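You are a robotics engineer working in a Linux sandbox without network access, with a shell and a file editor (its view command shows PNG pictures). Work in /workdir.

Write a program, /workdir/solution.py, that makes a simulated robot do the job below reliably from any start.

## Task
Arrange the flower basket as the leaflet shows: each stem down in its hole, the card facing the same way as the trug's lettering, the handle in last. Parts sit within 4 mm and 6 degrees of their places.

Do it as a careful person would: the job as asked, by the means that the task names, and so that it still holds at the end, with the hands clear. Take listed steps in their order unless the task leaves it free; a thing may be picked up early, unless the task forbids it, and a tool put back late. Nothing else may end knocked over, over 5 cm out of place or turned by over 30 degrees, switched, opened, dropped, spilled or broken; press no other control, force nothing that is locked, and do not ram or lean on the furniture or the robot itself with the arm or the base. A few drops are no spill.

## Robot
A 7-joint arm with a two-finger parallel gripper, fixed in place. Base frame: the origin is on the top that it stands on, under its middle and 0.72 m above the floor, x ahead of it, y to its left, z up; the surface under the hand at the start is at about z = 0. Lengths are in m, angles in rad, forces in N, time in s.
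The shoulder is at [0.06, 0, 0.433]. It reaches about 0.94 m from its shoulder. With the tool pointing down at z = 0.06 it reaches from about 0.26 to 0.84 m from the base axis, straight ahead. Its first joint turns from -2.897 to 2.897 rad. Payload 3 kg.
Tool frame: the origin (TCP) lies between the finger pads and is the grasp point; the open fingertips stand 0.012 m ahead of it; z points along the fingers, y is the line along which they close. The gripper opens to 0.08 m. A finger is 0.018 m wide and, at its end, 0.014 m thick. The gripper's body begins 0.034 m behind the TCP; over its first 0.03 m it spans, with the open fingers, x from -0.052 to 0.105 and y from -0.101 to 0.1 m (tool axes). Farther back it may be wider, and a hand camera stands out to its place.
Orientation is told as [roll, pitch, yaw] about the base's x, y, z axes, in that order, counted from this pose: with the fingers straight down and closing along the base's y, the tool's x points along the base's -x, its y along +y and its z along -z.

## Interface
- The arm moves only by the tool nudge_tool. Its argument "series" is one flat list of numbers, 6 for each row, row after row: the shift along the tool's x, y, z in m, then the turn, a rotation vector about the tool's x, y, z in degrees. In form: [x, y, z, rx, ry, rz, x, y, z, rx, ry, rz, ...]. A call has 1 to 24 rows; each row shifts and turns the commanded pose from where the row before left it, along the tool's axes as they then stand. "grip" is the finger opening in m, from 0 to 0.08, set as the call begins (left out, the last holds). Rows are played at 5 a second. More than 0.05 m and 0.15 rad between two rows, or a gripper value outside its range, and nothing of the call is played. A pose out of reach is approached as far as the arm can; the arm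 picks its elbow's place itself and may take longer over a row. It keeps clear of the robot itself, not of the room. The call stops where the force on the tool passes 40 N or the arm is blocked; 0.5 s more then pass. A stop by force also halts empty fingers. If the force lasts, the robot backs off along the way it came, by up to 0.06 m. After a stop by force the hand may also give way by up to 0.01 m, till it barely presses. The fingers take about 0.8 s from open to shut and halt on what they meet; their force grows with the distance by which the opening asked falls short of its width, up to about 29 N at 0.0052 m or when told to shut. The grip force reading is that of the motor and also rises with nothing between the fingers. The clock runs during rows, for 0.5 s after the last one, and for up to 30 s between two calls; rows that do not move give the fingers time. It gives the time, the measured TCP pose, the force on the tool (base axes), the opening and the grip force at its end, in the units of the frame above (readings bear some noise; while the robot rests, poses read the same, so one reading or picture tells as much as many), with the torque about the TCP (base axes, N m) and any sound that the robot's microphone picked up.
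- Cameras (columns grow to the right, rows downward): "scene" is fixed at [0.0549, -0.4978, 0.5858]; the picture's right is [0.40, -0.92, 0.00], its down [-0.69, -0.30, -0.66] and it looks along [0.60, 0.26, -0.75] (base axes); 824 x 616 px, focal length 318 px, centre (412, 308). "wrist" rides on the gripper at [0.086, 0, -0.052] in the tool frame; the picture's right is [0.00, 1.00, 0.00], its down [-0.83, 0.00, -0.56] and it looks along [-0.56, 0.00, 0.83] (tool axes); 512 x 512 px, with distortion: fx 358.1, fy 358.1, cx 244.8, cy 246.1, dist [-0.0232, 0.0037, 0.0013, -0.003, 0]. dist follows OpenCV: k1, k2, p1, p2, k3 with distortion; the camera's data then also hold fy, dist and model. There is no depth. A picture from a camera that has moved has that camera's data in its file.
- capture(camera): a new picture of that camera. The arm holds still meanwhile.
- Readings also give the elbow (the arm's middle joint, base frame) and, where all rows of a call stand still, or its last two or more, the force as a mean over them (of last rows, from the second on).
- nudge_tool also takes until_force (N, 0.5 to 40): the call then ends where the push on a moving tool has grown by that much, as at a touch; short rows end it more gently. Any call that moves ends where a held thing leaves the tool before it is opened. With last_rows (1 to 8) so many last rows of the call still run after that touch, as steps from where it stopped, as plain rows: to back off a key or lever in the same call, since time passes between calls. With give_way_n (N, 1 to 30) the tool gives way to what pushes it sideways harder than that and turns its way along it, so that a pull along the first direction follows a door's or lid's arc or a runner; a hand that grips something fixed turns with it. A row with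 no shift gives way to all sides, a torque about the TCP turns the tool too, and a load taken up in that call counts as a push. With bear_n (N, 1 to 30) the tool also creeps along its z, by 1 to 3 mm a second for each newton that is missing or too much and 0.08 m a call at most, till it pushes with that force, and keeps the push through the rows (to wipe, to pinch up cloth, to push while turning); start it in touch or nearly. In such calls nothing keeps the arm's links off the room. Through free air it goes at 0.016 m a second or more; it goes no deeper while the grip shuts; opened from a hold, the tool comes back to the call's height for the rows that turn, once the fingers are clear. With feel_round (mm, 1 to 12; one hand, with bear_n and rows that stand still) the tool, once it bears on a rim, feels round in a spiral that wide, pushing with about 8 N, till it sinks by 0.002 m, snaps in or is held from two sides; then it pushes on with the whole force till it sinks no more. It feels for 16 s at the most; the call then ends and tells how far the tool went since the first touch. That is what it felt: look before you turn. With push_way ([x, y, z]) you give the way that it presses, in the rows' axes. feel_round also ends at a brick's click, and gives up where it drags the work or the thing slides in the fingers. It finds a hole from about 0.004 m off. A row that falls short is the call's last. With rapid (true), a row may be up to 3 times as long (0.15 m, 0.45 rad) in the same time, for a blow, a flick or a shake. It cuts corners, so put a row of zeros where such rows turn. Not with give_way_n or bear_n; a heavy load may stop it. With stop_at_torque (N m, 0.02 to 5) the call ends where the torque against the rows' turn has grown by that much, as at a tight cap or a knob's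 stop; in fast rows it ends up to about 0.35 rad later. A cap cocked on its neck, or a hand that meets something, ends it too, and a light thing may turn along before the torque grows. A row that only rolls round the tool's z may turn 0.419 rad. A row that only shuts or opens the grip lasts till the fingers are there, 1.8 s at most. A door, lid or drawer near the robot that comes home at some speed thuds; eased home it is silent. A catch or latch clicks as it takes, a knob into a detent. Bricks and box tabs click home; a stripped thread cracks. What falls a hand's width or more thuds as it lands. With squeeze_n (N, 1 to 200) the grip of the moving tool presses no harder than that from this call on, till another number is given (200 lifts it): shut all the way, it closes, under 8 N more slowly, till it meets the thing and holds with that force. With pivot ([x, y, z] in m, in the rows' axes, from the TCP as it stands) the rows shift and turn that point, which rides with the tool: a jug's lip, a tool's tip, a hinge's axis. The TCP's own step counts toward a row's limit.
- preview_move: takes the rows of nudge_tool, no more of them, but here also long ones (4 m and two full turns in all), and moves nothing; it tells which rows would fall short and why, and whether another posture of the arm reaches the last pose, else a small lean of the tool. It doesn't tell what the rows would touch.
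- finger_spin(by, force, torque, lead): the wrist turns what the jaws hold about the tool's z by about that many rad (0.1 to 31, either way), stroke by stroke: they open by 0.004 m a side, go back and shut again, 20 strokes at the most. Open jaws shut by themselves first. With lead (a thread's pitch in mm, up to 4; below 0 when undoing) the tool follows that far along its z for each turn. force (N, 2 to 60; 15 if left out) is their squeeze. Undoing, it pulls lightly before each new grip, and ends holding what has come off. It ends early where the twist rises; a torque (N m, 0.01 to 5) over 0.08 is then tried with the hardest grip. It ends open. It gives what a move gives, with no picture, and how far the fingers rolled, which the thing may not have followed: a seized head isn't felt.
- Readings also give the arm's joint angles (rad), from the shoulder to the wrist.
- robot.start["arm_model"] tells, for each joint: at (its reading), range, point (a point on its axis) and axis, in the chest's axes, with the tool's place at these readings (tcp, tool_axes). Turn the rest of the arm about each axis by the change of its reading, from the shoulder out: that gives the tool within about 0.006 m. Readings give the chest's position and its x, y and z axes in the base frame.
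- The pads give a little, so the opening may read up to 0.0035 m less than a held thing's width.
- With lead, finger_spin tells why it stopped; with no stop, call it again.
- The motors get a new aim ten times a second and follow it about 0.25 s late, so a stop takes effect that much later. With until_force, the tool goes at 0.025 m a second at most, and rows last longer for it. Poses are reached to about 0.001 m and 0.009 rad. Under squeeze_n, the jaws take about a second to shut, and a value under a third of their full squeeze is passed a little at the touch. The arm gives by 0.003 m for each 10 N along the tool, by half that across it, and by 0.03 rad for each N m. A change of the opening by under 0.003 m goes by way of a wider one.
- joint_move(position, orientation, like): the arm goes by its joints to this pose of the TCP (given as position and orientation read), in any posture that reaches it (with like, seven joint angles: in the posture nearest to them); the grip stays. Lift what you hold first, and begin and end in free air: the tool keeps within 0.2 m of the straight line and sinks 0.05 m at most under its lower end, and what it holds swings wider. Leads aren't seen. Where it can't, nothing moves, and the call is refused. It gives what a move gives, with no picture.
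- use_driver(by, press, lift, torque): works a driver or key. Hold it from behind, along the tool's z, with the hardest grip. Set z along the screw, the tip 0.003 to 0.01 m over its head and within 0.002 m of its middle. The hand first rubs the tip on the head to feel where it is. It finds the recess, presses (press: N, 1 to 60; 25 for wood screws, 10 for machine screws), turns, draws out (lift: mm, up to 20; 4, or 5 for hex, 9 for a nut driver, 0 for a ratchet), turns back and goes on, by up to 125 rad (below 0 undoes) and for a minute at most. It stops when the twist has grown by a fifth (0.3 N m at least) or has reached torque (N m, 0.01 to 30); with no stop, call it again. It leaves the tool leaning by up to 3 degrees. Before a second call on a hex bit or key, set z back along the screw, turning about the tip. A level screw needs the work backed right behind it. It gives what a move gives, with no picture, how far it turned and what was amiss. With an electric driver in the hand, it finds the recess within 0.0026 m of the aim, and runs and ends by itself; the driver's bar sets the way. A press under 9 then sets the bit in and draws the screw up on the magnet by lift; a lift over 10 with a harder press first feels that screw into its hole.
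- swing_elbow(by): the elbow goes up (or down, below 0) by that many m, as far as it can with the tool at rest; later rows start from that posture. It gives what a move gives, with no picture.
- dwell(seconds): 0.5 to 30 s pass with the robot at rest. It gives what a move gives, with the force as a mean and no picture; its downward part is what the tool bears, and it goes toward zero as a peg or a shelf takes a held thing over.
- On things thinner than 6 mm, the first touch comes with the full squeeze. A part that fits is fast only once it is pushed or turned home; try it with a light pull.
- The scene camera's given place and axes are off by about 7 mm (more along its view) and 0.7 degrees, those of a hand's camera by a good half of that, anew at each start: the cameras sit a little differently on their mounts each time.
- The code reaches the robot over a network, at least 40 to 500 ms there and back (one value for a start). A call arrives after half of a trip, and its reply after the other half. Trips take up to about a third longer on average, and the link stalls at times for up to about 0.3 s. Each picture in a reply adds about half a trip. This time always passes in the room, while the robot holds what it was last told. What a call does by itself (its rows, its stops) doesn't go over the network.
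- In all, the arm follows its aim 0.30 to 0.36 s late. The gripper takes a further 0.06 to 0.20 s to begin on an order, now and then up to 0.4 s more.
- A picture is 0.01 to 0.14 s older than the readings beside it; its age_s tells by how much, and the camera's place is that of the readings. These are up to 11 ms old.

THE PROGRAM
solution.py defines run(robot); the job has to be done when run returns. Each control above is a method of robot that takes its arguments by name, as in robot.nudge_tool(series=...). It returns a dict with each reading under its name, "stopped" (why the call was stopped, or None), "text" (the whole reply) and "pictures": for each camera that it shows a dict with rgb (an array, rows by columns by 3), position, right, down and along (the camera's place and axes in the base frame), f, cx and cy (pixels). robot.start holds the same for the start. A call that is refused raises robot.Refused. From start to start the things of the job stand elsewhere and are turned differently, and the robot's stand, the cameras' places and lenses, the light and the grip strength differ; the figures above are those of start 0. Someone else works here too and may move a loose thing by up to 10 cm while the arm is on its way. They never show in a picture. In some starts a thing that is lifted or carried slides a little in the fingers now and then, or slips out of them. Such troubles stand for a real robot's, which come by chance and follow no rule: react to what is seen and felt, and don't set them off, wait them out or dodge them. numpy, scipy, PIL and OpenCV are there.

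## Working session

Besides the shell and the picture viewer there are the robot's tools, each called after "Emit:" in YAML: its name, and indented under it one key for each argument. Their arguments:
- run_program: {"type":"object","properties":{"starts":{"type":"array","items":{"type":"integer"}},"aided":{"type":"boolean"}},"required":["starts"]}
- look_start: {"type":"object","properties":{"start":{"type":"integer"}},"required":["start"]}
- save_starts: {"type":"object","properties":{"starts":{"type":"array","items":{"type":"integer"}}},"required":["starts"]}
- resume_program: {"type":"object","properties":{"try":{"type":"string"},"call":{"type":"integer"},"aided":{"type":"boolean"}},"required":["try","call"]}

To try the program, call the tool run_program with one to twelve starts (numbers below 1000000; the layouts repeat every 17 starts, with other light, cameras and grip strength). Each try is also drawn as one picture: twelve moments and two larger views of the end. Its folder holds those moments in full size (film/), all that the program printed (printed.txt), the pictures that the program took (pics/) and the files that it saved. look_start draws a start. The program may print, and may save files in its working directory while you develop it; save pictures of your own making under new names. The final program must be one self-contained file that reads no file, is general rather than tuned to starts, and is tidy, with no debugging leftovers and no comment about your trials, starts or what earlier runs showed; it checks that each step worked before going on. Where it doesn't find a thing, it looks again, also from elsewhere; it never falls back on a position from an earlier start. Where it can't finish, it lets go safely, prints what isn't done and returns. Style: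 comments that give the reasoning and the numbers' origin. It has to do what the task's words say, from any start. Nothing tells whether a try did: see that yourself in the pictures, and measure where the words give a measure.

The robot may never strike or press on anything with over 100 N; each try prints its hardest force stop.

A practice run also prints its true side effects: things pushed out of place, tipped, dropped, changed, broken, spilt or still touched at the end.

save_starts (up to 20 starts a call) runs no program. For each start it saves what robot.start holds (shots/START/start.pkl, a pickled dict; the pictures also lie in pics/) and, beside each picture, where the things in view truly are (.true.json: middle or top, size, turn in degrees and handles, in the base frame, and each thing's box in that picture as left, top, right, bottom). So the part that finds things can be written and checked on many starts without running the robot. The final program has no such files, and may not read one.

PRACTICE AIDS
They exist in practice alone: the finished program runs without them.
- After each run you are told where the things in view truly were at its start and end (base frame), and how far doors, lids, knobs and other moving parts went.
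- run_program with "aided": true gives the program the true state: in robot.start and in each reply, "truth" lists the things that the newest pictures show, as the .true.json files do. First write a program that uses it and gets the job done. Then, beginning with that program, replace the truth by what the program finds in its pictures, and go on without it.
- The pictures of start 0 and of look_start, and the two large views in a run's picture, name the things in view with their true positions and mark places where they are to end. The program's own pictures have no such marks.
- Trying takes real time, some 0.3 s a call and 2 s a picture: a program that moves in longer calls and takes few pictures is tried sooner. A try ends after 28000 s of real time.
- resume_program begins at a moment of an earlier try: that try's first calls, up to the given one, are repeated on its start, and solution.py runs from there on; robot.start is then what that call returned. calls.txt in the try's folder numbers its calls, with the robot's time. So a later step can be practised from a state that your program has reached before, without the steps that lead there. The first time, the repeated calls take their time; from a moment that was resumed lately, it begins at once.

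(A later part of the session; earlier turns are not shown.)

```bash
cd /workdir; cat parts/70_fit.py parts/72_search.py parts/75_room.py
```

```text
# ---------------------------------------------------------------------------------------------
# Fitting a thing's outline to pictures.
# ---------------------------------------------------------------------------------------------


def outline(parts, frame, picture):
    """Points along the outline of a thing as a picture sees it, each with a second point a
    little farther along, and with the index of its part."""
    hulls, found = [], []
    for index, part in enumerate(parts):
        points = carry(frame, part.points)
        local = (points - picture.eye) @ picture.frame[:3, :3]
        if local[:, 2].min() < 0.008:
            continue
        plane = local[:, :2] / local[:, 2:]
        order = cv2.convexHull(plane.astype(np.float32), returnPoints=False)[:, 0]
        ring = np.append(order, order[0])
        sides = np.diff(plane[ring], axis=0)
        outward = unit(sides[:, ::-1] * (1, -1))
        hulls.append((outward, (outward * plane[order]).sum(1)))
        steps = np.diff(points[ring], axis=0)
        run = np.concatenate([[0], np.cumsum(norm(steps))])
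        at = np.arange(part.spacing / 2, run[-1], part.spacing)
        side = np.searchsorted(run, at) - 1
        along = unit(steps)[side]
        found.append((points[order][side] + along * (at - run[side])[:, None], along, index))
    result = [(np.zeros((0, 3)), np.zeros((0, 3)), np.zeros(0, int))]
    for own, (points, along, index) in enumerate(found):
        local = (points - picture.eye) @ picture.frame[:3, :3]
        free = np.ones(len(points), bool)
        for outward, limits in hulls[:own] + hulls[own + 1:]:
            free &= (local[:, :2] / local[:, 2:] @ outward.T - limits).max(1) > 0.5 / picture.focal
        result.append((points[free], points[free] + 0.001 * along[free], np.full(free.sum(), index)))
    return [np.concatenate(column) for column in zip(*result)]


def edges(parts, frame, picture, reach, screens):
    """Looks across a thing's outline, by reach m or 2 pixels at least, for where its colour ends.
    Gives the outline's points, how fast each one's pixel goes outward as the point moves
    (pixels a metre), how far out the edge lies (pixels), and how sure that is (0: no edge, below
    0: behind one of the screens)."""
    points, ahead, which = outline(parts, frame, picture)
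    pixels = picture.pixels(points)
    seen = picture.shows(pixels)
    points, pixels, which = points[seen], pixels[seen], which[seen]
    if not len(points):
        return points, points, np.zeros(0), np.zeros(0)
    along = unit(picture.pixels(ahead[seen]) - pixels)
    outward = along[:, ::-1] * (1, -1)
    slopes = (picture.pixels(points[:, None] + 1e-4 * np.eye(3)) - pixels[:, None]) @ outward[..., None]
    span = np.clip(reach * picture.scale(points), 2, 30)[:, None]
    steps = np.arange(-np.ceil(span.max()) - 4, np.ceil(span.max()) + 4.1, 0.5)
    lines = pixels[:, None] + steps[:, None] * outward[:, None]
    fit = np.zeros(lines.shape[:2])
    for index in np.unique(which):
        fit[which == index] = picture.sample(picture.mask(parts[index].colour), lines[which == index])
    drop = ndimage.correlate1d(fit, np.array([1, 1, 1, 1, 1, 0, -1, -1, -1, -1, -1]) / 5)
    drop *= (np.abs(steps) <= span) & ndimage.minimum_filter1d(picture.shows(lines), 9)
    best = (drop * (1 - 0.4 * (steps / span) ** 2)).argmax(1)
    # The colour's end is only good to a pixel; the steepest change near it is good to a fifth.
    strip = sum(picture.sample(picture.rgb, lines + shift * along[:, None]) for shift in (-1, 0, 1))
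    change = (ndimage.gaussian_filter1d(np.sqrt(strip), 1.2, axis=1, order=1) ** 2).sum(-1)
    offset = steps[best]
    for width in (1.5, 1.0, 1.0):
        near = change * np.exp(-0.5 * ((steps - offset[:, None]) / width) ** 2) + 1e-12
        offset = near @ steps / near.sum(1)
    sure = ramp(drop[np.arange(len(best)), best], 0.45, 0.4)
    sure[screens.hides(picture.eye[None], points)[0]] = -1
    return points, slopes[..., 0] / 1e-4, offset, sure * np.array([part.trust for part in parts])[which]


def nudged(frame, step):
    return frame @ pose(step[:3], spin(step[3:]))


# A thing, its pictures, how far its pose may be off along and about the axes of a pivot that is
# given in its own frame, and the obstacles that may hide parts of it.
Fit = namedtuple("Fit", "thing pictures doubts pivot screens", defaults=(np.eye(4), Obstacles([])))
# The share of a thing's outline in view that was found, and the share of all that is in view.
Match = namedtuple("Match", "found in_view")
# How far from an outline its edges are looked for, round by round.
REACHES = (0.012, 0.008, 0.005, 0.003, 0.002, 0.001, 0.001)
# The doubts of a thing that stands flat at a known height, and of one that may lie any way.
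FLAT, LOOSE = (0.02, 0.02, 1e-5, 1e-5, 1e-5, 0.2), (0.01, 0.01, 0.01, 0.15, 0.15, 0.15)


def fit_outlines(jobs, reaches, camera=None):
    """Moves things, and if a camera is given its mounting error too, till outlines and edges
    agree. Returns a Match for each."""
    # The data sheet's figures for a hand's camera: 4 mm and 0.4 degrees.
    doubts = [job.doubts for job in jobs] + [(0.004,) * 3 + (0.007,) * 3] * (camera is not None)
    firmness, moved = 1 / np.concatenate(doubts) ** 2, np.zeros(6 * len(doubts))
    for reach in reaches:
        rows, offsets, sures, spans, owners = [np.zeros((0, len(moved)))], [], [], [], []
        for index, (thing, pictures, _, pivot, screens) in enumerate(jobs):
            for picture in pictures:
                points, slopes, offset, sure = edges(thing.kind.parts, thing.frame, picture, reach, screens)
                row = np.zeros((len(points), len(doubts), 6))
                riders = [(index, thing.frame @ pivot, 1)] + [(-1, picture.frame, -1)] * (camera is not None)
                for slot, frame, sign in riders:
                    turning = np.cross(points - frame[:3, 3], slopes)
                    row[:, slot] = sign * np.hstack([slopes @ frame[:3, :3], turning @ frame[:3, :3]])
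                rows.append(row.reshape(len(points), len(moved)))
                offsets += list(offset)
                sures += list(sure)
                spans += list(np.maximum(reach * picture.scale(points), 2))
                owners += [index] * len(points)
        rows, offsets, sures, spans, owners = np.concatenate(rows), *map(np.array, (offsets, sures, spans, owners))
        step = np.zeros_like(moved)
        for share in (0.6, 0.45, 0.3, 0.3):  # edges far from the others' consensus count less and less
            # Neighbouring edges err alike, so six of them count as one that is good to a pixel.
            weights = np.maximum(sures, 0) / 6 / (1 + ((offsets - rows @ step) / (share * spans)) ** 2) ** 2
            step = np.linalg.solve(rows.T * weights @ rows + np.diag(firmness),
                                   rows.T * weights @ offsets - firmness * moved)
        moved += step
        for job, own in zip(jobs, step.reshape(-1, 6)):
            job.thing.frame = nudged(job.thing.frame @ job.pivot, own) @ inverse(job.pivot)
        if camera is not None:
            camera.error = nudged(camera.error, step[-6:])
    agree = (sures > 0) & (np.abs(offsets - rows @ step) < 0.7 * spans)
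    counts = [[each[owners == index].sum() for each in (agree, sures >= 0, sures < 2)] for index in range(len(jobs))]
    return [Match(found / max(shown, 12), shown / max(total, 1)) for found, shown, total in counts]


# ---------------------------------------------------------------------------------------------
# Searching pictures for a kind of thing.
# ---------------------------------------------------------------------------------------------


def evidence(pictures, colour, points):
    """How well points fit a colour, over the pictures that show them; near ones count more."""
    total, count = np.zeros(points.shape[:-1]), np.zeros(points.shape[:-1])
    for picture in pictures:
        pixels = picture.pixels(points)
        weight = picture.sample(picture.clear, pixels) * np.minimum(picture.scale(points) / 700, 2)
        total += weight * picture.sample(picture.mask(colour), pixels)
        count += weight
    # What one picture alone shows is less sure than what several agree on.
    return (total + 0.05) / (count + 0.25)


def score(kind, frames, pictures):
    """Near 1 for a pose that fits the pictures well; near 0 if any of the marks does not."""
    total = 1.0
    for colour, inner, outer in kind.marks:
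        fit = evidence(pictures, colour, carry(frames, np.concatenate([inner, outer])))
        spilt = fit[..., len(inner):].sum(-1) / max(len(outer), 1)
        total *= np.maximum(fit[..., :len(inner)].mean(-1) - spilt, 0) + 0.02
    return total ** (1 / len(kind.marks))


def showing(pictures, point, within=0.9):
    """The pictures that have a point in view, nearest first."""
    near = [each for each in pictures if each.shows(each.pixels(point)) and norm(each.eye - point) < within]
    return sorted(near, key=lambda each: norm(each.eye - point))


def climb(kind, frame, pictures):
    """The best pose near a frame and its score, by random trials in ever smaller steps."""
    chance, anchor = np.random.default_rng(0), pose(kind.anchor[1])
    steps = (0.003,) * 3 + (0.06,) * 3 if kind.anchor[2] else (0.006, 0.006, 0, 0, 0, 0.04)
    for size in (1, 1, 0.7, 0.5, 0.35, 0.25):
        trials = chance.normal(size=(120, 6)) * steps * size
        trials[0] = 0
        frames = frame @ anchor @ pose(trials[:, :3], spin(trials[:, 3:])) @ inverse(anchor)
        scores = score(kind, frames, pictures)
        frame = frames[scores.argmax()]
    return scores.max(), frame


def blob_seeds(kind, pictures, possible):
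    """Places where several pictures agree on a patch of the anchor's colour and size."""
    colours, anchor, radius = kind.anchor
    heights, found = np.arange(0.005, anchor[2] + 0.06, 0.005), [np.zeros((0, 3))]
    for picture, colour in itertools.product(pictures, colours):
        patches = cv2.morphologyEx(picture.mask(colour) & picture.clear, cv2.MORPH_CLOSE, disc(2))
        _, _, stats, middles = cv2.connectedComponentsWithStats((patches > 127).astype(np.uint8))
        for area, ray in zip(stats[1:, 4], picture.rays(middles[1:])):
            if ray[2] < -0.3 and area > 12:
                places = picture.eye + ray * ((heights - picture.eye[2]) / ray[2])[:, None]
                size = area / (np.pi * (radius * picture.scale(places)) ** 2)
                found.append(places[(size > 0.04) & (size < 5)])
    places = np.concatenate(found)
    places = places[possible(places)]
    probes = places[:, None] + np.concatenate([0.3 * radius * cone(1.5, count=4), 2.2 * radius * cone(1.5, count=8)])
    fit = sum(evidence(pictures, colour, probes) for colour in colours)
    # Something of the same colour may lie close by on one side.
    return best_apart(places, fit[:, :4].mean(1) - np.sort(fit[:, 4:])[:, :6].mean(1), 0.2, 0.022, 14)


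def best_apart(places, scores, level, apart, most):
    """The best-scoring places, no two of them nearer than apart."""
    chosen, scores = [], scores.copy()
    while len(chosen) < most and scores.max(initial=0) > level:
        chosen.append(places[scores.argmax()])
        scores[norm(places - chosen[-1]) < apart] = 0
    return chosen


def search(kind, pictures, possible):
    """Things of a kind that the pictures show, each with its score, best first."""
    colours, anchor, radius = kind.anchor
    if radius:
        groups = [seed[None] for seed in blob_seeds(kind, pictures, possible)]
    else:
        # A big thing stands flat: try it on every second cell that has its colour.
        places = GROUND[::2, ::2].reshape(-1, 3) + anchor[2] * UP
        places = places[possible(places)]
        places = places[sum(evidence(pictures, colour, places) for colour in colours) > 0.5]
        if not len(places):
            return []
        rough = replace(kind, marks=[(colour, inner[::2], outer[::2]) for colour, inner, outer in kind.marks])
        scores = np.max([score(rough, pose(places - turn @ anchor, turn), pictures)
                         for turn in kind.turns[::2]], 0)
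        groups = [places[norm(places - seed) < 0.03] for seed in best_apart(places, scores, 0.2, 0.06, 5)]
    found = []
    for places in groups:
        near = showing(pictures, places[0])[:6]
        frames = pose(places[:, None] - kind.turns @ anchor, kind.turns).reshape(-1, 4, 4)
        frames = frames[frames[:, 2, 3] > -0.006]
        if near and len(frames):
            fit, frame = climb(kind, frames[score(kind, frames, near).argmax()], near)
            found.append((fit, Thing(kind, frame)))
    chosen = []
    for fit, thing in sorted(found, key=lambda each: -each[0]):
        if all(norm(thing.anchor - other.anchor) > 1.5 * (radius or 0.08) for _, other in chosen):
            chosen.append((fit, thing))
    return chosen


def tell_board(board, pictures):
    """Settles which board it is and which way round: rails and blocks are of a redder wood."""
    grid = lattice(np.linspace(-0.13, 0.13, 27), np.linspace(-0.09, 0.09, 37), 0.032)
    red, count = np.zeros(len(grid)), np.full(len(grid), 1e-6)
    for picture in showing(pictures, board.frame[:3, 3], 0.65):
        pixels = picture.pixels(carry(board.frame, grid))
        r, g, b = picture.sample(picture.balanced(), pixels).T
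        weight = picture.shows(pixels) * picture.sample(picture.mask("wood"), pixels)
        red += weight * np.clip((r - g) / np.maximum(r - b, 1e-3), 0, 1)
        count += weight
    seen = count > 0.5
    red = red[seen] / count[seen] - np.mean(red[seen] / count[seen])
    fits = []
    for kind, turn in itertools.product((RACK, BOARD), (np.eye(4), HALF_TURN)):
        raised = Obstacles([Thing(kind, turn).shape()]).point_gap(grid[seen]) < 0
        fits.append((unit(red) @ unit(raised - raised.mean()), kind, board.frame @ turn))
    fit, board.kind, board.frame = max(fits, key=lambda each: each[0])
    return fit


def tell_front(thing, pictures):
    """Turns a thing's frame so that its writing is on the -y side; tells whether the pictures
    settle that. From one 2 mm to the next along a line of writing the shade changes by 7 % or
    more, on a blank side by under 3 %."""
    (half, depth, height), votes = thing.kind.writing, []
    line = lattice(np.arange(-half, half, 0.002), -depth, height + np.linspace(-0.004, 0.004, 5))
    for sign, frame in ((1, thing.frame), (-1, thing.frame @ HALF_TURN)):
        points = carry(frame, line)
        for picture in pictures:
            pixels = picture.pixels(points)
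            facing = -frame[:3, 1] @ unit(picture.eye - points[0]) * picture.scale(points[0])
            if facing > 550 and picture.shows(pixels).all():
                shade = np.log(picture.sample(picture.balanced(), pixels).sum(1)).reshape(-1, 5)
                change = np.median(np.abs(np.diff(shade, axis=0)).max(1))
                votes.append(sign * np.clip((change - 0.045) / 0.03, -0.5, 1))
    if sum(votes) < 0:
        thing.frame = thing.frame @ HALF_TURN
    return abs(sum(votes)) > 0.4


# ---------------------------------------------------------------------------------------------
# The room: the walls, and the table next door.
# ---------------------------------------------------------------------------------------------

SKEW = 0.07  # rad by which the leaflet may stand askew of the walls


def beyond(frame, half, height):
    """All that lies past a line along frame's x, on its +y side. The line's direction is unsure,
    so it bends inward from half a length either side of the origin."""
    return [box(frame @ flat_pose(side * half, 0, -side * SKEW), (-3, 0, -1), (3, 1, height))
            for side in (-1, 1)]


def table_side(pictures, frame, first):
    """Walks outward along frame's y, from first on, till the table's grey ends or no picture shows
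    more of it. Returns how far that is, and whether something coloured lies beyond."""
    offsets = np.arange(first - 0.02, first + 0.9, 0.01)
    places = carry(frame, lattice(np.linspace(-0.3, 0.3, 31), offsets, 0)).reshape(31, -1, 3)
    steps, tints, count = (np.zeros((31, len(offsets) - 4)) for _ in range(3))
    for picture in pictures:
        pixels = picture.pixels(places)
        shades, seen = np.log(picture.sample(picture.balanced(), pixels) + 1e-3), picture.shows(pixels)
        both = seen[:, 4:] & seen[:, :-4]
        steps += both * (shades[:, 4:] - shades[:, :-4]).max(-1)
        tints += both * np.ptp(shades[:, 4:], axis=-1)
        count += both
    # Over 40 mm the table's own shade changes by under 10 %; wall and wood are brighter by 25 %.
    edge, shown = steps > 0.2 * count + 1e-9, (count > 0).sum(0)
    ends = (edge.sum(0) > 0.6 * shown) | (shown < 8)
    end = ends.argmax() if ends.any() else len(ends) - 1
    coloured = (tints > 0.3 * count + 1e-9)[:, end:end + 5].sum() > 0.4 * shown[end:end + 5].sum()
    return offsets[end + 2], coloured


def room(leaflet, inside, pictures):
    """The leaflet stands against the back wall. Past each side of the table there is either
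    another wall or, if it is coloured, a table with things up to 60 mm high on it."""
    boxes = beyond(leaflet @ pose((0, LEAFLET_DEPTH, 0)), 0.1, 2)
    for side in (-1, 1):
        frame = leaflet @ flat_pose(0, -0.15, side * np.pi / 2)
        first = carry(inverse(frame), inside)[:, 1].max()
        offset, coloured = table_side(pictures, frame, first + 0.01)
        boxes += beyond(frame @ pose((0, offset, 0)), 0.1, 0.06 if coloured else 2)
    return Shape(boxes)
```

```bash
cd /workdir; cat parts/80_world.py parts/82_basket.py
```

```text
# ---------------------------------------------------------------------------------------------
# The world: finding the things, and keeping track of them.
# ---------------------------------------------------------------------------------------------

FLOWERS = (SUNFLOWER, DAISY, DAISY, RED_ROSE, RED_ROSE, PINK_ROSE, PINK_ROSE, LAVENDER, LAVENDER)
PARTS = (BRICK, HANDLE, CARD, *FLOWERS)
CARRIERS = (TRUG, RACK, BOARD, BRICK)
# A green stem does not show against the green brick, so a flower in it is told by its head.
HEADS = {kind: replace(kind, parts=[kind.parts[1]._replace(trust=0.5)], marks=kind.marks[:1]) for kind in FLOWERS}
HOMES = {HANDLE: (0, 0.07, BOARD_TOP), CARD: (0, 0.023, BOARD_TOP)}  # on the handle board
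ARM_REACH = 1.0    # nothing farther from the base than this can be picked up
NEAR = 0.38        # a picture from within this shows a thing to about 1 mm


def note(*words):
    pass


class World:
    """What is known of the room and of the things in it, and the looking that finds it out."""

    def __init__(self, arm, eyes):
        self.arm, self.eyes = arm, eyes
        self.things, self.walls = [], Shape()
        self.held = None    # the thing in the hand, which is not among the others
        self.unseen = 0.27  # how high things not yet found may be: at first, the leaflet

    def all_of(self, *kinds):
        return [thing for thing in self.things if thing.kind in kinds]

    def one(self, kind):
        if not self.all_of(kind):
            raise Trouble(f"the {kind.name} was not found")
        return self.all_of(kind)[0]

    def obstacles(self, *without):
        return Obstacles([slab(0), self.walls] + self.screens(*without).shapes)

    def vacant(self, *without):
        """A test for places that are over the table and in no known thing."""
        things, walls = self.screens(*without), Obstacles([self.walls])
        anchors = np.array([thing.anchor for thing in self.things if thing not in without])
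        # The room's walls are drawn inward to be safe, so a thing may seem to be a little in one.
        return lambda places: (norm(places) < ARM_REACH) & (things.point_gap(places) > 0.003) \
            & (walls.point_gap(places * (1, 1, 0)) > -0.03) & (norm(places[:, None] - anchors).min(1) > 0.016)

    # -- Looking -------------------------------------------------------------------------------

    def screens(self, *without):
        """What may stand between the camera and a thing."""
        return Obstacles([STAND] + [thing.shape() for thing in self.things if thing not in without])

    def look(self, target, directions, costs, distances):
        return self.eyes.look(target, directions, costs, distances, self.obstacles(), self.unseen)

    def sweep(self, cells, views, distance):
        """Looks till the cells of GROUND have each been seen from so many directions."""
        spots = GROUND[::3, ::3][cells[::3, ::3]] + 0.015 * UP
        spots = spots[(norm(spots) < ARM_REACH) & (Obstacles([STAND]).point_gap(spots) > 0.02)]
        nearness = np.exp(-0.5 * (norm(spots[:, None] - spots) / (0.22 * distance)) ** 2)
        hopeless, directions = np.zeros(len(spots), bool), cone(0, 0.25, 0.5, 0.7)

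        def lacking():
            count, first = np.zeros(len(spots)), np.zeros((len(spots), 3))
            for picture in self.eyes.pictures:
                way = picture.eye - spots
                new = picture.shows(picture.pixels(spots)) & (norm(way) < 1.45 * distance) \
                    & (unit(way)[:, 2] > 0.6) & ((unit(way) * first).sum(1) < 0.95)
                first[new & (count == 0)] = unit(way)[new & (count == 0)]
                count += new
            return np.maximum(views - count, 0) * ~hopeless, first

        lack, first = lacking()
        while (nearness @ lack).max(initial=0) > 5:
            best = (nearness @ lack * (lack > 0)).argmax()
            costs = 0.8 * (1 - directions[:, 2]) + 2 * (directions @ first[best] > 0.9)
            costs += 3 * self.screens().hides(spots[best] + directions, spots[best][None])[:, 0]
            self.look(spots[best], directions, costs, distance * np.array([1, 1.15, 1.3]))
            before, (lack, first) = lack, lacking()
            note("sweep", spots[best], before.sum(), lack.sum())
            if nearness[best] @ lack > 0.7 * nearness[best] @ before:
                hopeless |= nearness[best] > 0.4
                lack[hopeless] = 0

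    def near_views(self, thing, count=2):
        """Pictures of a thing from near and from different sides; it takes those that are lacking."""
        middle, screens, points = thing.middle, self.screens(thing), thing.points
        probes = carry(thing.frame, np.concatenate([inner for _, inner, _ in thing.kind.marks])[::2])

        def awkward(directions):
            own = directions @ thing.frame[:3, :3]
            return own ** 2 @ thing.kind.end_on + 0.5 * (thing.kind is CARD) * own[:, 1] + 0.8 * (1 - directions[:, 2]) \
                + 4 * screens.hides(middle + 0.3 * directions, probes).mean(1)

        def repeated(directions, pictures):
            return sum((ramp(directions @ unit(each.eye - middle), 0.85, 0.12) for each in pictures), 0)

        directions, views = cone(0, 0.3, 0.55, 0.8, 1.0), []
        costs = awkward(directions)
        for picture in showing(self.eyes.pictures, middle, NEAR):
            direction = unit(picture.eye - middle)
            if awkward(direction[None]) < costs.min() + 0.5 and repeated(direction, views) < 0.5 \
                    and picture.shows(picture.pixels(points)).mean() > 0.9:
                views.append(picture)
        for _ in range(count - len(views)):
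            picture = self.look(middle, directions, costs + 3 * repeated(directions, views), (0.26, 0.31, 0.37))
            views += [picture] if picture else []
        return views

    # -- Finding -------------------------------------------------------------------------------

    def fit(self, thing, pictures, doubts, reaches, pivot=None):
        """Fits a thing's outline, by default about its anchor, knowing what boxes may hide it."""
        boxes = Obstacles(Shape(other.shape().boxes) for other in self.things if other is not thing)
        pivot = pose(thing.kind.anchor[1]) if pivot is None else pivot
        return fit_outlines([Fit(thing, pictures, doubts, pivot, boxes)], reaches)[0]

    def stances(self, kind, frame):
        """How a thing that is roughly at a frame may stand or lie: each a frame and its doubts."""
        (x, y, z), yaw = carry(frame, kind.anchor[1]), yaw_of(frame)
        if kind in FLOWERS and abs(frame[2, 2]) < 0.45:
            head, floors = carry(frame, np.mean(kind.drum[:2]) * UP), (0, BOARD_TOP)
            frames = [lying(kind, head, np.arctan2(frame[1, 2], frame[0, 2]), floor, tip_floor)
                      for floor in floors for tip_floor in floors + (None,) * (kind in ROSES)]
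            return [(each, (0.0004, 0.01, 0.01, 0.15, 0.005, 0.01)) for each in frames
                    if abs(carry(each, kind.anchor[1])[2] - z) < 0.006 and abs(each - frame)[2, 3] < 0.009]
        if frame[2, 2] < 0.7:
            return []
        if kind in HOMES:
            x, y, z = carry(self.one(BOARD).frame, HOMES[kind])
            return [(flat_pose(x, y, yaw, z), (0.0005, 0.0005, 0.0002, 0.03, 0.03, 0.2))]
        if kind in FLOWERS:
            return [(flat_pose(x, y, yaw, BOARD_TOP), (0.005, 0.005, 0.0002, 0.03, 0.03, 0.01))]
        return [(flat_pose(x, y, yaw, z), FLAT) for z in (0, BOARD_TOP)[:1 + (kind is BRICK)]]

    def settle(self, thing, views):
        """Sets a thing's frame to what fits some near pictures best: the frame that it has, or
        one that a search close by comes up with. Tells whether that fits well."""
        kind, before, vacant = thing.kind, thing.frame, self.vacant(thing)
        found = search(kind, views, lambda places: vacant(places) & (norm(places - thing.anchor) < 0.05))
        frames = [before] + [each.frame for _, each in found[:2]]
        frames = [frame if frame[:3, 0] @ before[:3, 0] > 0 else frame @ HALF_TURN for frame in frames]
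        trials = []

        def attempt(frame, doubts, pivot, bonus):
            thing.frame = frame
            match = self.fit(thing, views, doubts, REACHES[2:] if kind.anchor[2] else REACHES, pivot)
            fit = score(kind, thing.frame, views)
            trials.append(((match.found - 0.3) * match.in_view + 0.2 * fit + bonus, match.found, fit, thing.frame))

        for frame in frames:
            attempt(frame, LOOSE, None, 0)
        # Two pictures fix a height or a tilt less well than a hole or the table does, so a
        # stance wins a tie.
        for frame in before, max(trials, key=lambda trial: trial[0])[-1]:
            for stance in self.stances(kind, frame):
                attempt(*stance, np.eye(4), 0.08)
        _, found, fit, thing.frame = max(trials, key=lambda trial: trial[0])
        note("settle", thing, len(views), fit, found, np.round([t[0] for t in trials], 2))
        # Real things show over half of their outline; look-alikes in the prints under a third.
        return fit > 0.25 and found > 0.45

    def confirm(self, thing):
        """Looks at a thing from near, and sets its frame; tells whether it is there."""
        for _ in range(2):
            views, before = self.near_views(thing), Thing(thing.kind, thing.frame)
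            good = len(views) > 1 and self.settle(thing, views)
            # The views were chosen for the first guess; if that was far off, choose again.
            if not good or norm(before.anchor - thing.anchor) < 0.03 and before.frame[:3, 2] @ thing.frame[:3, 2] > 0.8:
                break
        return good and (not thing.kind.writing or self.read(thing))

    def read(self, thing):
        """Settles which side of a thing its writing is on, looking at it squarely if need be."""
        directions = cone(0, 0.3, 0.55, 0.8, 1.0, 1.15)
        for side in (1, -1):
            if tell_front(thing, self.eyes.pictures):
                return True
            hidden = self.screens(thing).hides(thing.anchor + directions, thing.anchor[None])[:, 0]
            self.look(thing.anchor, directions, 4 * (side * directions @ thing.frame[:3, 1] + hidden), (0.24, 0.3))
        return tell_front(thing, self.eyes.pictures)

    def missing(self):
        """The kinds of the basket's parts whose places are not known, one for each part."""
        known = Counter(thing.kind for thing in self.things + [self.held] if thing)
        return list((Counter(PARTS) - known).elements())

    def find(self, kind):
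        """Searches the pictures so far for the missing things of a kind."""
        guesses = search(kind, self.eyes.pictures, self.vacant())
        note("guesses", kind.name, *[fit for fit, _ in guesses])
        for fit, guess in guesses[:5]:
            if kind in self.missing() and fit > 0.3 and self.vacant()(guess.anchor[None])[0] \
                    and self.confirm(guess) and self.vacant()(guess.anchor[None])[0]:
                self.things.append(guess)

    def around(self, points, margin):
        """The cells of GROUND within a margin of some points, and inside the room."""
        ground = GROUND + 0.015 * UP
        near = np.min([norm(ground[..., :2] - point[:2]) for point in points], 0) < margin
        return near & (Obstacles([self.walls]).point_gap(ground) > -0.02)

    # -- The first survey ----------------------------------------------------------------------

    def survey(self):
        self._find_room()
        self._calibrate()
        self._find_parts()

    def _find_room(self):
        """From high up and from over the things only, finds the big things and the walls."""
        hand = carry(self.arm.tool, lattice((-0.06, 0.11), (-0.104, 0.104), 0))
        inside = np.concatenate([hand, 0.25 * heading(np.arange(12) * np.pi / 6)])
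        ground = np.zeros(GROUND.shape[:2], bool)
        # The arm hides part of the table from the scene camera, so that looks again each round.
        for turn, margin in enumerate((3, 12, 24, 40)):
            scene = self.eyes.overview()
            ground |= coloured_ground(scene)
            self.walls = fence(np.concatenate([GROUND[ground], inside]))
            self.sweep(cv2.dilate(ground.astype(np.uint8), disc(margin)) > 0, 1, 0.48)
            if turn and self._place_big_things():
                corners = np.concatenate([thing.points for thing in self.things])
                self.walls = room(self.one(LEAFLET).frame, corners, self.eyes.pictures + [scene])
                return
        raise Trouble("the trug, the boards and the leaflet were not all found")

    def _place_big_things(self):
        pictures, self.things = self.eyes.pictures, []
        off_stand = Obstacles([STAND])

        def candidates(kind, level):
            for fit, thing in search(kind, pictures, lambda at: (norm(at) < 1.1) & (off_stand.point_gap(at) > 0)):
                if fit > level:
                    self.fit(thing, showing(pictures, thing.anchor)[:5], FLAT, (0.015, 0.008, 0.004))
                    note("big", thing, fit)
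                    yield thing

        self.things += itertools.islice(candidates(TRUG, 0.75), 1)
        for board in itertools.islice(candidates(RACK, 0.45), 2):
            if tell_board(board, pictures) > 0.15:
                self.things.append(board)
        if not all(self.all_of(kind) for kind in (TRUG, RACK, BOARD)):
            return False
        # The leaflet faces the robot, with the other things just in front of it.
        others = np.array([thing.middle for thing in self.things] + [np.zeros(3)])
        for leaflet in candidates(LEAFLET, 0.35):
            x, y, _ = carry(inverse(leaflet.frame), others).T
            if y.max() < 0.05 and y[0] > -0.45 and abs(x[0]) < 0.35:
                self.things.append(leaflet)
                return True
        return False

    def _calibrate(self):
        """The trug's sharp edges, seen from all round, show how the camera sits on the hand."""
        trug, board = self.one(TRUG), self.one(BOARD)
        # Till they are seen, the handle and the card are taken to stand in their blocks, where
        # they are most in the way. Of the rest, a lavender in the rack is highest.
        self.things += [Thing(kind, board.frame @ pose(home)) for kind, home in HOMES.items()]
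        self.unseen, directions = 0.16, cone(0, 0.25, 0.5, 0.75, 0.95)
        hidden = self.screens(trug).hides(trug.anchor + directions, trug.points).mean(1)
        for wish in unit([(0, -1, 1), (0, 0, 1), (0, 1, 1), (1, 0, 1.5), (-1, 0, 1.5)]):
            costs = 6 * (1 - directions @ trug.frame[:3, :3] @ wish) + 3 * hidden
            self.look(trug.anchor, directions, costs, (0.28, 0.34))
        match, = fit_outlines([Fit(trug, showing(self.eyes.pictures, trug.anchor), FLAT)], REACHES, self.eyes.wrist)
        note("calibrated", trug, match.found, self.eyes.wrist.error[:3, 3], turn_of(self.eyes.wrist.error[:3, :3]))
        if match.found < 0.4 or not self.read(trug):
            raise Trouble("the trug and its lettering could not be made out")

    def _find_parts(self):
        for board in self.all_of(RACK, BOARD):
            self.fit(board, showing(self.eyes.pictures, board.anchor)[:6], FLAT, REACHES[1:5])
        for thing in self.all_of(*HOMES):
            self.near_views(thing)
        self.fit(self.one(BOARD), showing(self.eyes.pictures, self.one(BOARD).anchor)[:6], FLAT, REACHES[3:])
        for thing in self.all_of(*HOMES):
            if not self.confirm(thing):
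                self.things.remove(thing)
        middles = [points for thing in self.all_of(TRUG, RACK) for points in (thing.points, thing.middle)]
        self._find_missing(np.vstack(middles), (0.13, 0.25, 0.45))
        self.fit(self.one(RACK), showing(self.eyes.pictures, self.one(RACK).anchor)[:6], FLAT, REACHES[3:])

    def _find_missing(self, points, margins):
        """Searches ever farther round some points till all the basket's parts are known."""
        for margin in margins:
            if not self.missing():
                break
            self.sweep(self.around(points, margin), 2, 0.36)
            for kind in dict.fromkeys(self.missing()):
                self.find(kind)
        self.unseen = 0.08

    # -- Keeping track -------------------------------------------------------------------------

    def riders(self, base):
        """The things that stand or lie on another."""
        half, back = base.kind.shape.boxes[0][1], inverse(base.frame)
        places = [(thing, carry(back, thing.frame[:3, 3])) for thing in self.things]
        return [thing for thing, at in places if at[2] > 0.005 and (np.abs(at[:2]) < half[:2]).all()]

    def move(self, thing, frame):
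        change = frame @ inverse(thing.frame)
        for each in [thing] + (self.riders(thing) if thing.kind in CARRIERS else []):
            each.frame = change @ each.frame

    def stays(self, thing, pictures):
        """Whether some pictures show a thing at its place, or too little to say otherwise. Its
        frame takes up a small change."""
        seen = Thing(thing.kind, thing.frame)
        if thing.kind in CARRIERS:
            doubts, pivot = (0.001, 0.001, 1e-5, 1e-5, 1e-5, 0.015), np.eye(4)
        elif thing.upright:  # in a hole it can only lean and turn
            doubts, pivot = (0.0005, 0.0005, 0.0005, 0.02, 0.02, 0.05), np.eye(4)
            if thing.kind in FLOWERS and thing.frame[2, 3] > TRUG_FLOOR:
                seen.kind = HEADS[thing.kind]
        else:
            doubts = (0.002, 0.002, 0.0005, 0.01, 0.01, 0.04)
            pivot = inverse(thing.frame) @ pose(thing.anchor)
        boxes = Obstacles(Shape(other.shape().boxes) for other in self.things if other is not thing)
        match, = fit_outlines([Fit(seen, pictures, doubts, pivot, boxes)], REACHES[2:])
        change = norm(carry(seen.frame @ inverse(thing.frame), thing.points) - thing.points).max()
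        note("stays", thing, seen, len(pictures), *match, change, score(seen.kind, seen.frame, pictures))
        if match.found > 0.4 and change < 0.008:
            self.move(thing, seen.frame)
            return True
        return match.in_view < 0.15

    def follow(self, thing):
        """Finds a trug or a board that has been pushed, and takes along what is on it."""
        clear = Obstacles([STAND])
        found = search(thing.kind, self.eyes.pictures,
                       lambda at: (norm(at - thing.anchor) < 0.16) & (clear.point_gap(at) > 0))
        for fit, guess in found[:1]:
            if guess.frame[:3, 0] @ thing.frame[:3, 0] < 0:
                guess.frame = guess.frame @ HALF_TURN
            self.move(thing, guess.frame)
            guess.frame = thing.frame
            fit_outlines([Fit(guess, showing(self.eyes.pictures, guess.anchor)[:5], FLAT)], REACHES)
            note("follow", thing, guess, fit)
            self.move(thing, guess.frame)

    def review(self, place):
        """Looks afresh round a place where something was amiss, and finds what has moved or fallen."""
        self.eyes.pictures.clear()
        self.unseen = 0.22  # the handle's height
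        self.sweep(self.around(place[None], 0.16), 2, 0.38)
        for thing in sorted(self.things, key=lambda each: CARRIERS.index(each.kind) if each.kind in CARRIERS else 9):
            views = showing(self.eyes.pictures, thing.anchor, 0.55)[:4]
            if thing.kind is not LEAFLET and norm((thing.middle - place)[:2]) < 0.25 and len(views) > 1 \
                    and not self.stays(thing, views):
                if thing.kind in PARTS:
                    self.things.remove(thing)
                else:
                    self.follow(thing)
        self.unseen = 0.22 if HANDLE in self.missing() else 0.16
        self._find_missing(place[None], (0.16, 0.3, 0.5, 0.9))


# ---------------------------------------------------------------------------------------------
# The basket: the leaflet's steps, and whether they are done.
# ---------------------------------------------------------------------------------------------

# A part's place in the trug's frame; how deep it sits there; how far off the middle it still
# goes in, and how far off it still lands on the chamfer; and the push (N) that tells a landing.
Slot = namedtuple("Slot", "name kind place depth play chamfer push")
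STEMS = (CARD, *FLOWERS)


def hole(kind, column, row):
    name = f"{kind.name} in hole {column + 3} of the {'back' if row > 0 else 'front'} row"
    place = (column * HOLE_PITCH, row * HOLE_ROW, TRUG_FLOOR + BRICK_TOP - HOLE_DEPTH)
    return Slot(name, kind, place, HOLE_DEPTH, 0.0012, 0.0042, 5)


# The leaflet: the brick; red, pink, card, pink, red in front; lavender, daisy, sunflower, daisy,
# lavender behind; the handle. Within a row, what is lower or more hemmed in goes first.
STEPS = (Slot("brick in the trug", BRICK, (0, 0, TRUG_FLOOR), 0.038, 0.0016, 0.0028, 5),
         hole(CARD, 0, -1), hole(PINK_ROSE, -1, -1), hole(PINK_ROSE, 1, -1),
         hole(RED_ROSE, -2, -1), hole(RED_ROSE, 2, -1),
         hole(DAISY, -1, 1), hole(DAISY, 1, 1), hole(SUNFLOWER, 0, 1),
         hole(LAVENDER, -2, 1), hole(LAVENDER, 2, 1),
         Slot("handle in the trug", HANDLE, (0, 0, 0.022), 0.028, 0.0012, 0.004, 6))


class Basket:
    def __init__(self, world):
        self.world = world

    def goal(self, slot):
        """A part's frame when it is home. The brick has some play, so its holes go by itself."""
        trug = self.world.one(TRUG).frame
        brick = self.filling(STEPS[0]) if slot.kind in STEMS else None
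        if not brick:
            return trug @ pose(slot.place)
        frame = brick.frame if brick.frame[:3, 0] @ trug[:3, 0] > 0 else brick.frame @ HALF_TURN
        return pose(carry(frame, slot.place - TRUG_FLOOR * UP), trug[:3, :3])

    def goals(self, slot):
        """Frames at which the fingers may let go of a part, and their costs. A stem that is 10 mm
        into its hole drops home by itself, which leaves the hand more room; the card could turn."""
        frames = twins(slot.kind, self.goal(slot))
        shorts = {0: 0, 0.007: 0.15, 0.014: 0.4} if slot.kind in FLOWERS else {0: 0}
        return (np.concatenate([shifted(frames, short * UP) for short in shorts]),
                np.repeat(list(shorts.values()), len(frames)))

    def filling(self, slot):
        """The thing that is home in a slot, by the task's 4 mm and 6 degrees, or None."""
        goal = self.goal(slot)
        for thing in self.world.all_of(slot.kind):
            if slot.kind in FLOWERS:
                turn = np.arccos(min(thing.frame[2, 2], 1))
            else:
                turn = gap_between(thing.frame, twins(slot.kind, goal))[1].min()
            if norm((thing.frame - goal)[:3, 3]) < 0.004 and turn < np.radians(5):
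                return thing
        return None

    def undone(self):
        return [slot for slot in STEPS if not self.filling(slot)]

    def loose(self, *kinds):
        home = [self.filling(slot) for slot in STEPS]
        return [thing for thing in self.world.all_of(*kinds) if thing not in home]

    def to_come(self, before=None):
        """The shapes of the parts that are still to be set in, up to a slot."""
        return [Thing(slot.kind, self.goal(slot)).shape()
                for slot in itertools.takewhile(lambda slot: slot is not before, self.undone())]

    def stays(self, pictures):
        """Whether the trug and its brick are where they were; small changes are taken up."""
        world = self.world
        return all(world.stays(thing, pictures) for thing in (world.one(TRUG), self.filling(STEPS[0])) if thing)

    def inspect(self, *things):
        """Looks at parts that should be home from two sides, and measures where they are."""
        world, place = self.world, self.world.one(TRUG).anchor
        all_views = [world.near_views(thing) for thing in things]
        if not self.stays(showing(world.eyes.pictures, place)[:4]):
            raise Mishap("the trug has moved", place)
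        for thing, views in zip(things, all_views):
            if thing.kind is not BRICK and not (views and world.stays(thing, views)):
                world.things.remove(thing)
                raise Mishap(f"the {thing.kind.name} is not in its place", place)
```

```bash
cd /workdir; cat parts/85_plan.py
```

```text
# ---------------------------------------------------------------------------------------------
# Holds: the ways in which the fingers can take each kind of thing.
# ---------------------------------------------------------------------------------------------

# In the thing's frame: the tool, and the point that is gripped. Then the width between the shut
# fingers, the opening to come with, and a cost for how much less sure this hold is than the
# best. A rough hold serves only to move a thing aside.
Hold = namedtuple("Hold", "tool point width opening cost rough")


def backed(tools, by):
    return tools @ pose((0, 0, -by))


def hold_at(point, width, opening, cost, lean=0, roll=0, turn=0, depth=0.0, rough=False):
    """A hold on a point that lies depth ahead of the TCP. From above and closing along y, the
    tool is turned about z, rolled about x and then leans about its own y (degrees); a positive
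    lean lowers the camera. The pads end 12 mm ahead of the TCP, so depth costs more and more."""
    turn, roll, lean = np.radians((turn, roll, lean))
    rotation = spin(turn * UP) @ spin((roll, 0, 0)) @ spin((0, -lean, 0)) @ TOOL_DOWN
    return Hold(backed(pose(point, rotation), depth), np.array(point, float), width, opening,
                cost + 8000 * depth ** 2, rough)


def flower_holds(kind, stems, tips):
    """Across the head; across the stem at some heights, and roughly at some near the tip; and on
    the head's rim, with the fingertips just short of the calyx."""
    low, high, radius = kind.drum
    head, holds = (0, 0, (low + high) / 2), []
    for lean, side in itertools.product((0, 20, 35, 45, 55, 65, 75, 90, 105, 120, 135), (1, -1)):
        holds += [hold_at(head, 2 * radius, 2 * radius + spare, 0.004 * lean + 35 * (0.016 - spare),
                          side * lean, depth=depth, rough=lean > 90)
                  for depth in (0, 0.004, 0.008, 0.011)[:3 + (kind is LAVENDER)] for spare in (0.016, 0.008)]
        holds += [hold_at((0, 0, z), 2 * STEM, opening, 0.2 + 0.004 * lean + 35 * (0.02 - opening),
                          side * lean, depth=depth, rough=lean > 105 or z in tips)
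                  for z in (stems + tips) * (lean > 50) for depth in (0.003, 0.008) for opening in (0.02, 0.012)]
    return holds + [hold_at(head, high - low, high - low + spare, 0.7 - 8000 * depth ** 2 + 35 * (0.016 - spare),
                            roll=roll, depth=depth, rough=True)
                    for roll in (90, -90) for spare in (0.016, 0.008)
                    for depth in [max(0.0195, radius - 0.001)] * (kind is not LAVENDER)]


def brick_holds():
    """Across its top edge: the trug's sides come up to 20 mm under that."""
    return [hold_at((x, 0, 0.054), 0.054, opening, 12 * abs(x) + 0.01 * abs(lean) + 30 * (OPEN - opening),
                    lean, depth=depth)
            for x in (0, -0.025, 0.025, -0.05, 0.05, -0.07, 0.07) for depth in (0, 0.007)
            for lean in (0, -12, 12, -24, 24, -36, 36, -50, 50) for opening in (OPEN, 0.066)]


def card_holds():
    """By its edges or by its faces."""
    return [hold_at((0, -0.0013, 0.066), width, width + 0.018, cost + 0.004 * abs(lean), side * lean,
                    turn=turn + half, depth=depth)
            for width, turn, cost in ((0.04, 90, 0), (0.0026, 0, 0.3)) for half in (0, 180)
            for lean in (0, 9, 16, 25, 35, 45, 60, 75) for side in (1, -1) for depth in (0, 0.006, 0.011)]


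def handle_holds():
    """On its wrap. Rolled about the bar, the camera sees past the bar to the far leg."""
    return [hold_at((0, 0, BAR_Z), 2 * WRAP, 0.04, 0.5 * (roll == 0) + 0.008 * abs(roll) + 0.01 * abs(lean),
                    lean, roll, depth=depth)
            for roll in (0, -20, 20, -35, 35, -50, 50, -65, 65, -80, 80)
            for lean in (0, -15, 15, -30, 30) for depth in (0, 0.004, 0.008)]


def self_clear(kind, holds):
    """The holds in which only the pads touch the thing."""
    itself = Obstacles([kind.shape])
    return [hold for hold in holds if itself.hand_gap(hold.tool[None], hand_boxes(hold.opening), 0.001) > -0.001]


HOLDS = {kind: self_clear(kind, holds) for kind, holds in {
    **{rose: flower_holds(rose, (0.034,), (0.014,)) for rose in ROSES},
    DAISY: flower_holds(DAISY, (0.05, 0.072), (0.03,)),
    SUNFLOWER: flower_holds(SUNFLOWER, (0.07, 0.1), (0.04,)), LAVENDER: flower_holds(LAVENDER, (0.07,), ()),
    BRICK: brick_holds(), CARD: card_holds(), HANDLE: handle_holds()}.items()}


def unseen_tip(hold):
    """A cost for holds in which the camera cannot check the tip that is to find a hole: it sees
    from 0 to 69 degrees off the tool's z, and the head hides what lies behind it."""
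    eye = carry(hold.tool, (0.086, 0, -0.052))
    x, _, z = -eye @ hold.tool[:3, :3]
    return 0.7 * (not 0.03 < np.arctan2(-x, z) < 1.15 or norm(eye[:2]) < 0.25 * eye[2])


# ---------------------------------------------------------------------------------------------
# Planning: choosing a hold with which a thing can be both picked up and set where it is to go.
# ---------------------------------------------------------------------------------------------

# The tool's poses before, at and after a pick or a setting down, and the posture at the first.
Move = namedtuple("Move", "cost joints stops")
BACK_OFF, HOVER, RELEASE = 0.06, 0.052, 0.009
ROOMY = 0.005  # a gap that costs nothing


def twins(kind, frame):
    """The frames that stand for the same pose of a thing. A flower's begin with y level."""
    if kind in FLOWERS:
        level, third = across(frame[:3, 2])
        return pose(frame[:3, 3], np.column_stack([-third, level, frame[:3, 2]]) @ yaws(15))
    return frame @ pose(rotation=yaws(360 if kind is CARD else 180))


def narrowest(ways, openings, obstacles, least=0.0):
    """The hand's narrowest gap along each of some ways, up to ROOMY. Once it is under least, the
    rest of a way is left out."""
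    gaps, openings = np.full(len(ways[0]), ROOMY), np.broadcast_to(openings, len(ways[0]))
    for opening, way in itertools.product(np.unique(openings), ways):
        left = (gaps > least) & (openings == opening)
        if left.any():
            gaps[left] = np.minimum(gaps[left], obstacles.hand_gap(way[left], hand_boxes(opening), ROOMY))
    return gaps


def tightness(gaps):
    return np.where(gaps > 0, 100 * (ROOMY - gaps), np.inf)


def workable(tools, least=0.0):
    """A quick first test: the shut hand is over the table, the fingers point no more than 20
    degrees upward, and the wrist, 0.21 m behind them, is within the arm's 0.8 m."""
    middles, halves, room = hand_boxes(0.01)
    lowest = tools[:, 2, :3] @ middles.T - np.abs(tools[:, 2, :3]) @ halves.T - room
    return (tools[:, 2, 3] + lowest.min(1) > least) & (tools[:, 2, 2] < 0.35) \
        & (norm(carry(tools, (0, 0, -0.21)) - (0.06, 0, 0.433)) < 0.795)


def moves(arm, tools, costs, stops_of, obstacles, most):
    """Yields the index and the Move of poses that the arm can work at, the cheaper ones first.
    For an index, stops_of gives the stops with the arm as it is on coming and on going, or None."""
    order = cheapest(costs)[:most]
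    for first in range(0, len(order), 40):
        batch = order[first:first + 40]
        joints, strain = arm.reachable(tools[batch], obstacles, effort=0.02)
        for best in cheapest(costs[batch] + strain)[:20]:
            stops, coming, going = stops_of(batch[best])
            if stops is None:
                continue
            ends = [arm.follows(joints[best], [stops[1], end], obstacles) for end in stops[::2]]
            if all(posture is not None and next(each.exits(posture, end, obstacles), None)
                   for each, posture, end in zip((coming, going), ends, stops[::2])):
                yield batch[best], Move(costs[batch[best]] + strain[best], ends[0], stops)


def turned(point, axis, angles):
    """The motions that turn things about a line."""
    return pose(point, spin(np.multiply.outer(angles, axis))) @ pose(-point)


def grips(thing, holds, askew):
    """Pairs of a hold and the tool's pose for it on a thing where it is. Fingers may also come
    askew, by up to 45 degrees, at a flower that lies or at the card's faces: they swing it into
    line as they shut, and need a wider opening for that."""
    frames, found = twins(thing.kind, thing.frame), []
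    for hold in holds:
        tools, point = frames @ hold.tool, carry(thing.frame, hold.point)
        swings = hold.width < 0.01 if thing.kind is CARD else \
            thing.kind in FLOWERS and not thing.upright and hold.opening - hold.width < 0.01
        for angle in (0, 0.38, -0.38, 0.76, -0.76)[:5 if askew and swings else 1]:
            wider = (0.022 if hold.width < 0.025 else 0.008) * np.tan(abs(angle))
            own = hold._replace(opening=round(hold.opening + wider, 3), cost=hold.cost + 1.5 * abs(angle))
            swung = turned(point, UP, angle) @ tools
            found += [(own, tool) for tool in swung[workable(swung, -0.004)]]
    return found


def varied(thing, pairs, obstacles):
    """For a thing in a tight corner: holds that lie between the listed ones, by small random
    changes to those that come nearest to fitting."""
    chance, found = np.random.default_rng(0), []
    tools, openings = np.array([tool for _, tool in pairs]), [hold.opening for hold, _ in pairs]
    gaps = narrowest([tools], openings, obstacles, -1)
    for index in np.argsort([0.003 * hold.cost for hold, _ in pairs] - gaps)[:60]:
        hold, tool = pairs[index]
        is_flower, point = thing.kind in FLOWERS, carry(thing.frame, hold.point)
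        for lean, roll, swing, side, depth in chance.uniform(-1, 1, (40, 5)):
            change = turned(carry(inverse(hold.tool), hold.point), (0, 1, 0), 0.13 * lean) \
                @ pose((0.005 * side, 0, 0.002 * depth))
            swung = turned(point, UP, 0.15 * swing * is_flower) \
                @ turned(point, thing.frame[:3, 2], 0.13 * roll * is_flower)
            found.append((hold._replace(tool=hold.tool @ change, cost=hold.cost + 0.2), swung @ tool @ change))
    return found


def approaches(thing, tools, openings, obstacles):
    """For each pose the direction that the open hand best comes from, and a cost. That is along
    the fingers if it can be; their gap is a slot, so it may also be aslant."""
    itself, costs, comes = Obstacles([thing.shape()]), np.full(len(tools), np.inf), np.zeros((len(tools), 3))
    own = np.flatnonzero(workable(tools))
    own = own[narrowest([tools[own]], openings[own], obstacles) > 0]
    for direction in -np.concatenate([cone(0), cone(0.5, count=8), cone(1.1, count=2)]):
        slant = 0.5 * np.arccos(-direction[2])
        left = own[costs[own] > slant + 0.3]
        come = tools[left, :3, :3] @ direction
        ways = [shifted(tools[left], by * come) for by in (BACK_OFF, 0.02, 0, 0.008, 0.04)]
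        cost = tightness(narrowest(ways, openings[left], obstacles)) + slant
        clear = np.flatnonzero(cost < costs[left])
        clear = clear[narrowest([way[clear] for way in ways], openings[left[clear]], itself, -0.001) > -0.001]
        costs[left[clear]], comes[left[clear]] = cost[clear], come[clear]
    return comes, costs


def picks(arm, thing, pairs, obstacles, extra=lambda hold: 0):
    """Yields holds with the Move that picks a thing up in them; extra gives each a further cost."""
    holds, tools = [hold for hold, _ in pairs], np.reshape([tool for _, tool in pairs], (-1, 4, 4))
    comes, costs = approaches(thing, tools, np.array([hold.opening for hold in holds]), obstacles)
    costs += 1.5 * np.abs(tools[:, 2, 1]) * (not thing.upright)  # best with both fingers equally low
    for index in np.flatnonzero(np.isfinite(costs)):
        costs[index] += holds[index].cost + extra(holds[index])
    touching = min(obstacles.load_gap(thing.frame[None], thing.balls(thing.frame))[0], 0)

    def stops_of(index):
        """What stands in a hole leaves straight up, by 5 mm more than the hole is deep; anything
        else may also leave as the hand came. It may not run into more than it touches now."""
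        tool, hold = tools[index], holds[index]
        load = Thing(thing.kind, inverse(hold.tool)).balls(np.eye(4))
        in_hole = thing.upright and thing.kind is not BRICK
        for leave in [0.033 * UP] if in_hole else [0.04 * UP, BACK_OFF * comes[index]]:
            way = shifted(tool, np.linspace(0, 1, 5)[:, None] * leave)
            if leave[2] > 0.01 and obstacles.hand_gap(way, hand_boxes(hold.width)).min() > 0 \
                    and obstacles.load_gap(way, load).min() > touching - 0.003:
                return ([shifted(tool, BACK_OFF * comes[index]), tool, way[-1]],
                        arm.holding(hold.opening, NO_BALLS), arm.holding(hold.width, load))
        return None, None, None

    for index, move in moves(arm, tools, costs, stops_of, obstacles, 480):
        yield holds[index], move


def setting(goals, grasp, width, obstacles):
    """The tool's poses that bring a thing held at grasp to each of some goals, and their costs."""
    tools = goals @ grasp
    costs, own = np.full(len(tools), np.inf), workable(tools)
    ways = [backed(tools[own], by) for by in (0, 0.015, 0.04)] + [shifted(tools[own], up * UP) for up in (0.02, HOVER)]
    costs[own] = tightness(narrowest(ways, min(width + RELEASE, OPEN), obstacles))
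    return tools, costs


def best_setting(arm, kind, goals, costs, grasp, width, obstacles):
    """The Move that sets a thing held at grasp at the best of some goals, or None."""
    tools, tight = setting(goals, grasp, width, obstacles)
    arms = arm.holding(width, Thing(kind, np.eye(4)).balls(grasp)), arm.holding(width + RELEASE, NO_BALLS)

    def stops_of(index):
        return [shifted(tools[index], HOVER * UP), tools[index], backed(tools[index], 0.04)], *arms

    return next((move for _, move in moves(arm, tools, costs + tight, stops_of, obstacles, 120)), None)


def best_transfer(arm, thing, pairs, goals, costs, obstacles, extra):
    """The cost, the hold and the pick that serve best to bring a thing to one of some goals, or
    None. Of the first three holds that work at both ends it takes the cheapest."""
    rough, settings, found = {}, {}, []

    def at_goal(hold):
        key = hold.tool.tobytes()
        if key not in rough:
            rough[key] = (costs + setting(goals, hold.tool, hold.width, obstacles)[1]).min()
        return rough[key] + extra(hold)

    for hold, pick in itertools.islice(picks(arm, thing, pairs, obstacles, at_goal), 40):
        key = hold.tool.tobytes()
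        if key not in settings:
            settings[key] = best_setting(arm, thing.kind, goals, costs, hold.tool, hold.width, obstacles)
            if settings[key]:
                found.append((pick.cost - rough[key] + settings[key].cost, hold, pick))
        if len(found) > 2 or found and pick.cost > found[0][0] + 0.3:
            break
    return min(found, key=lambda each: each[0], default=None)
```

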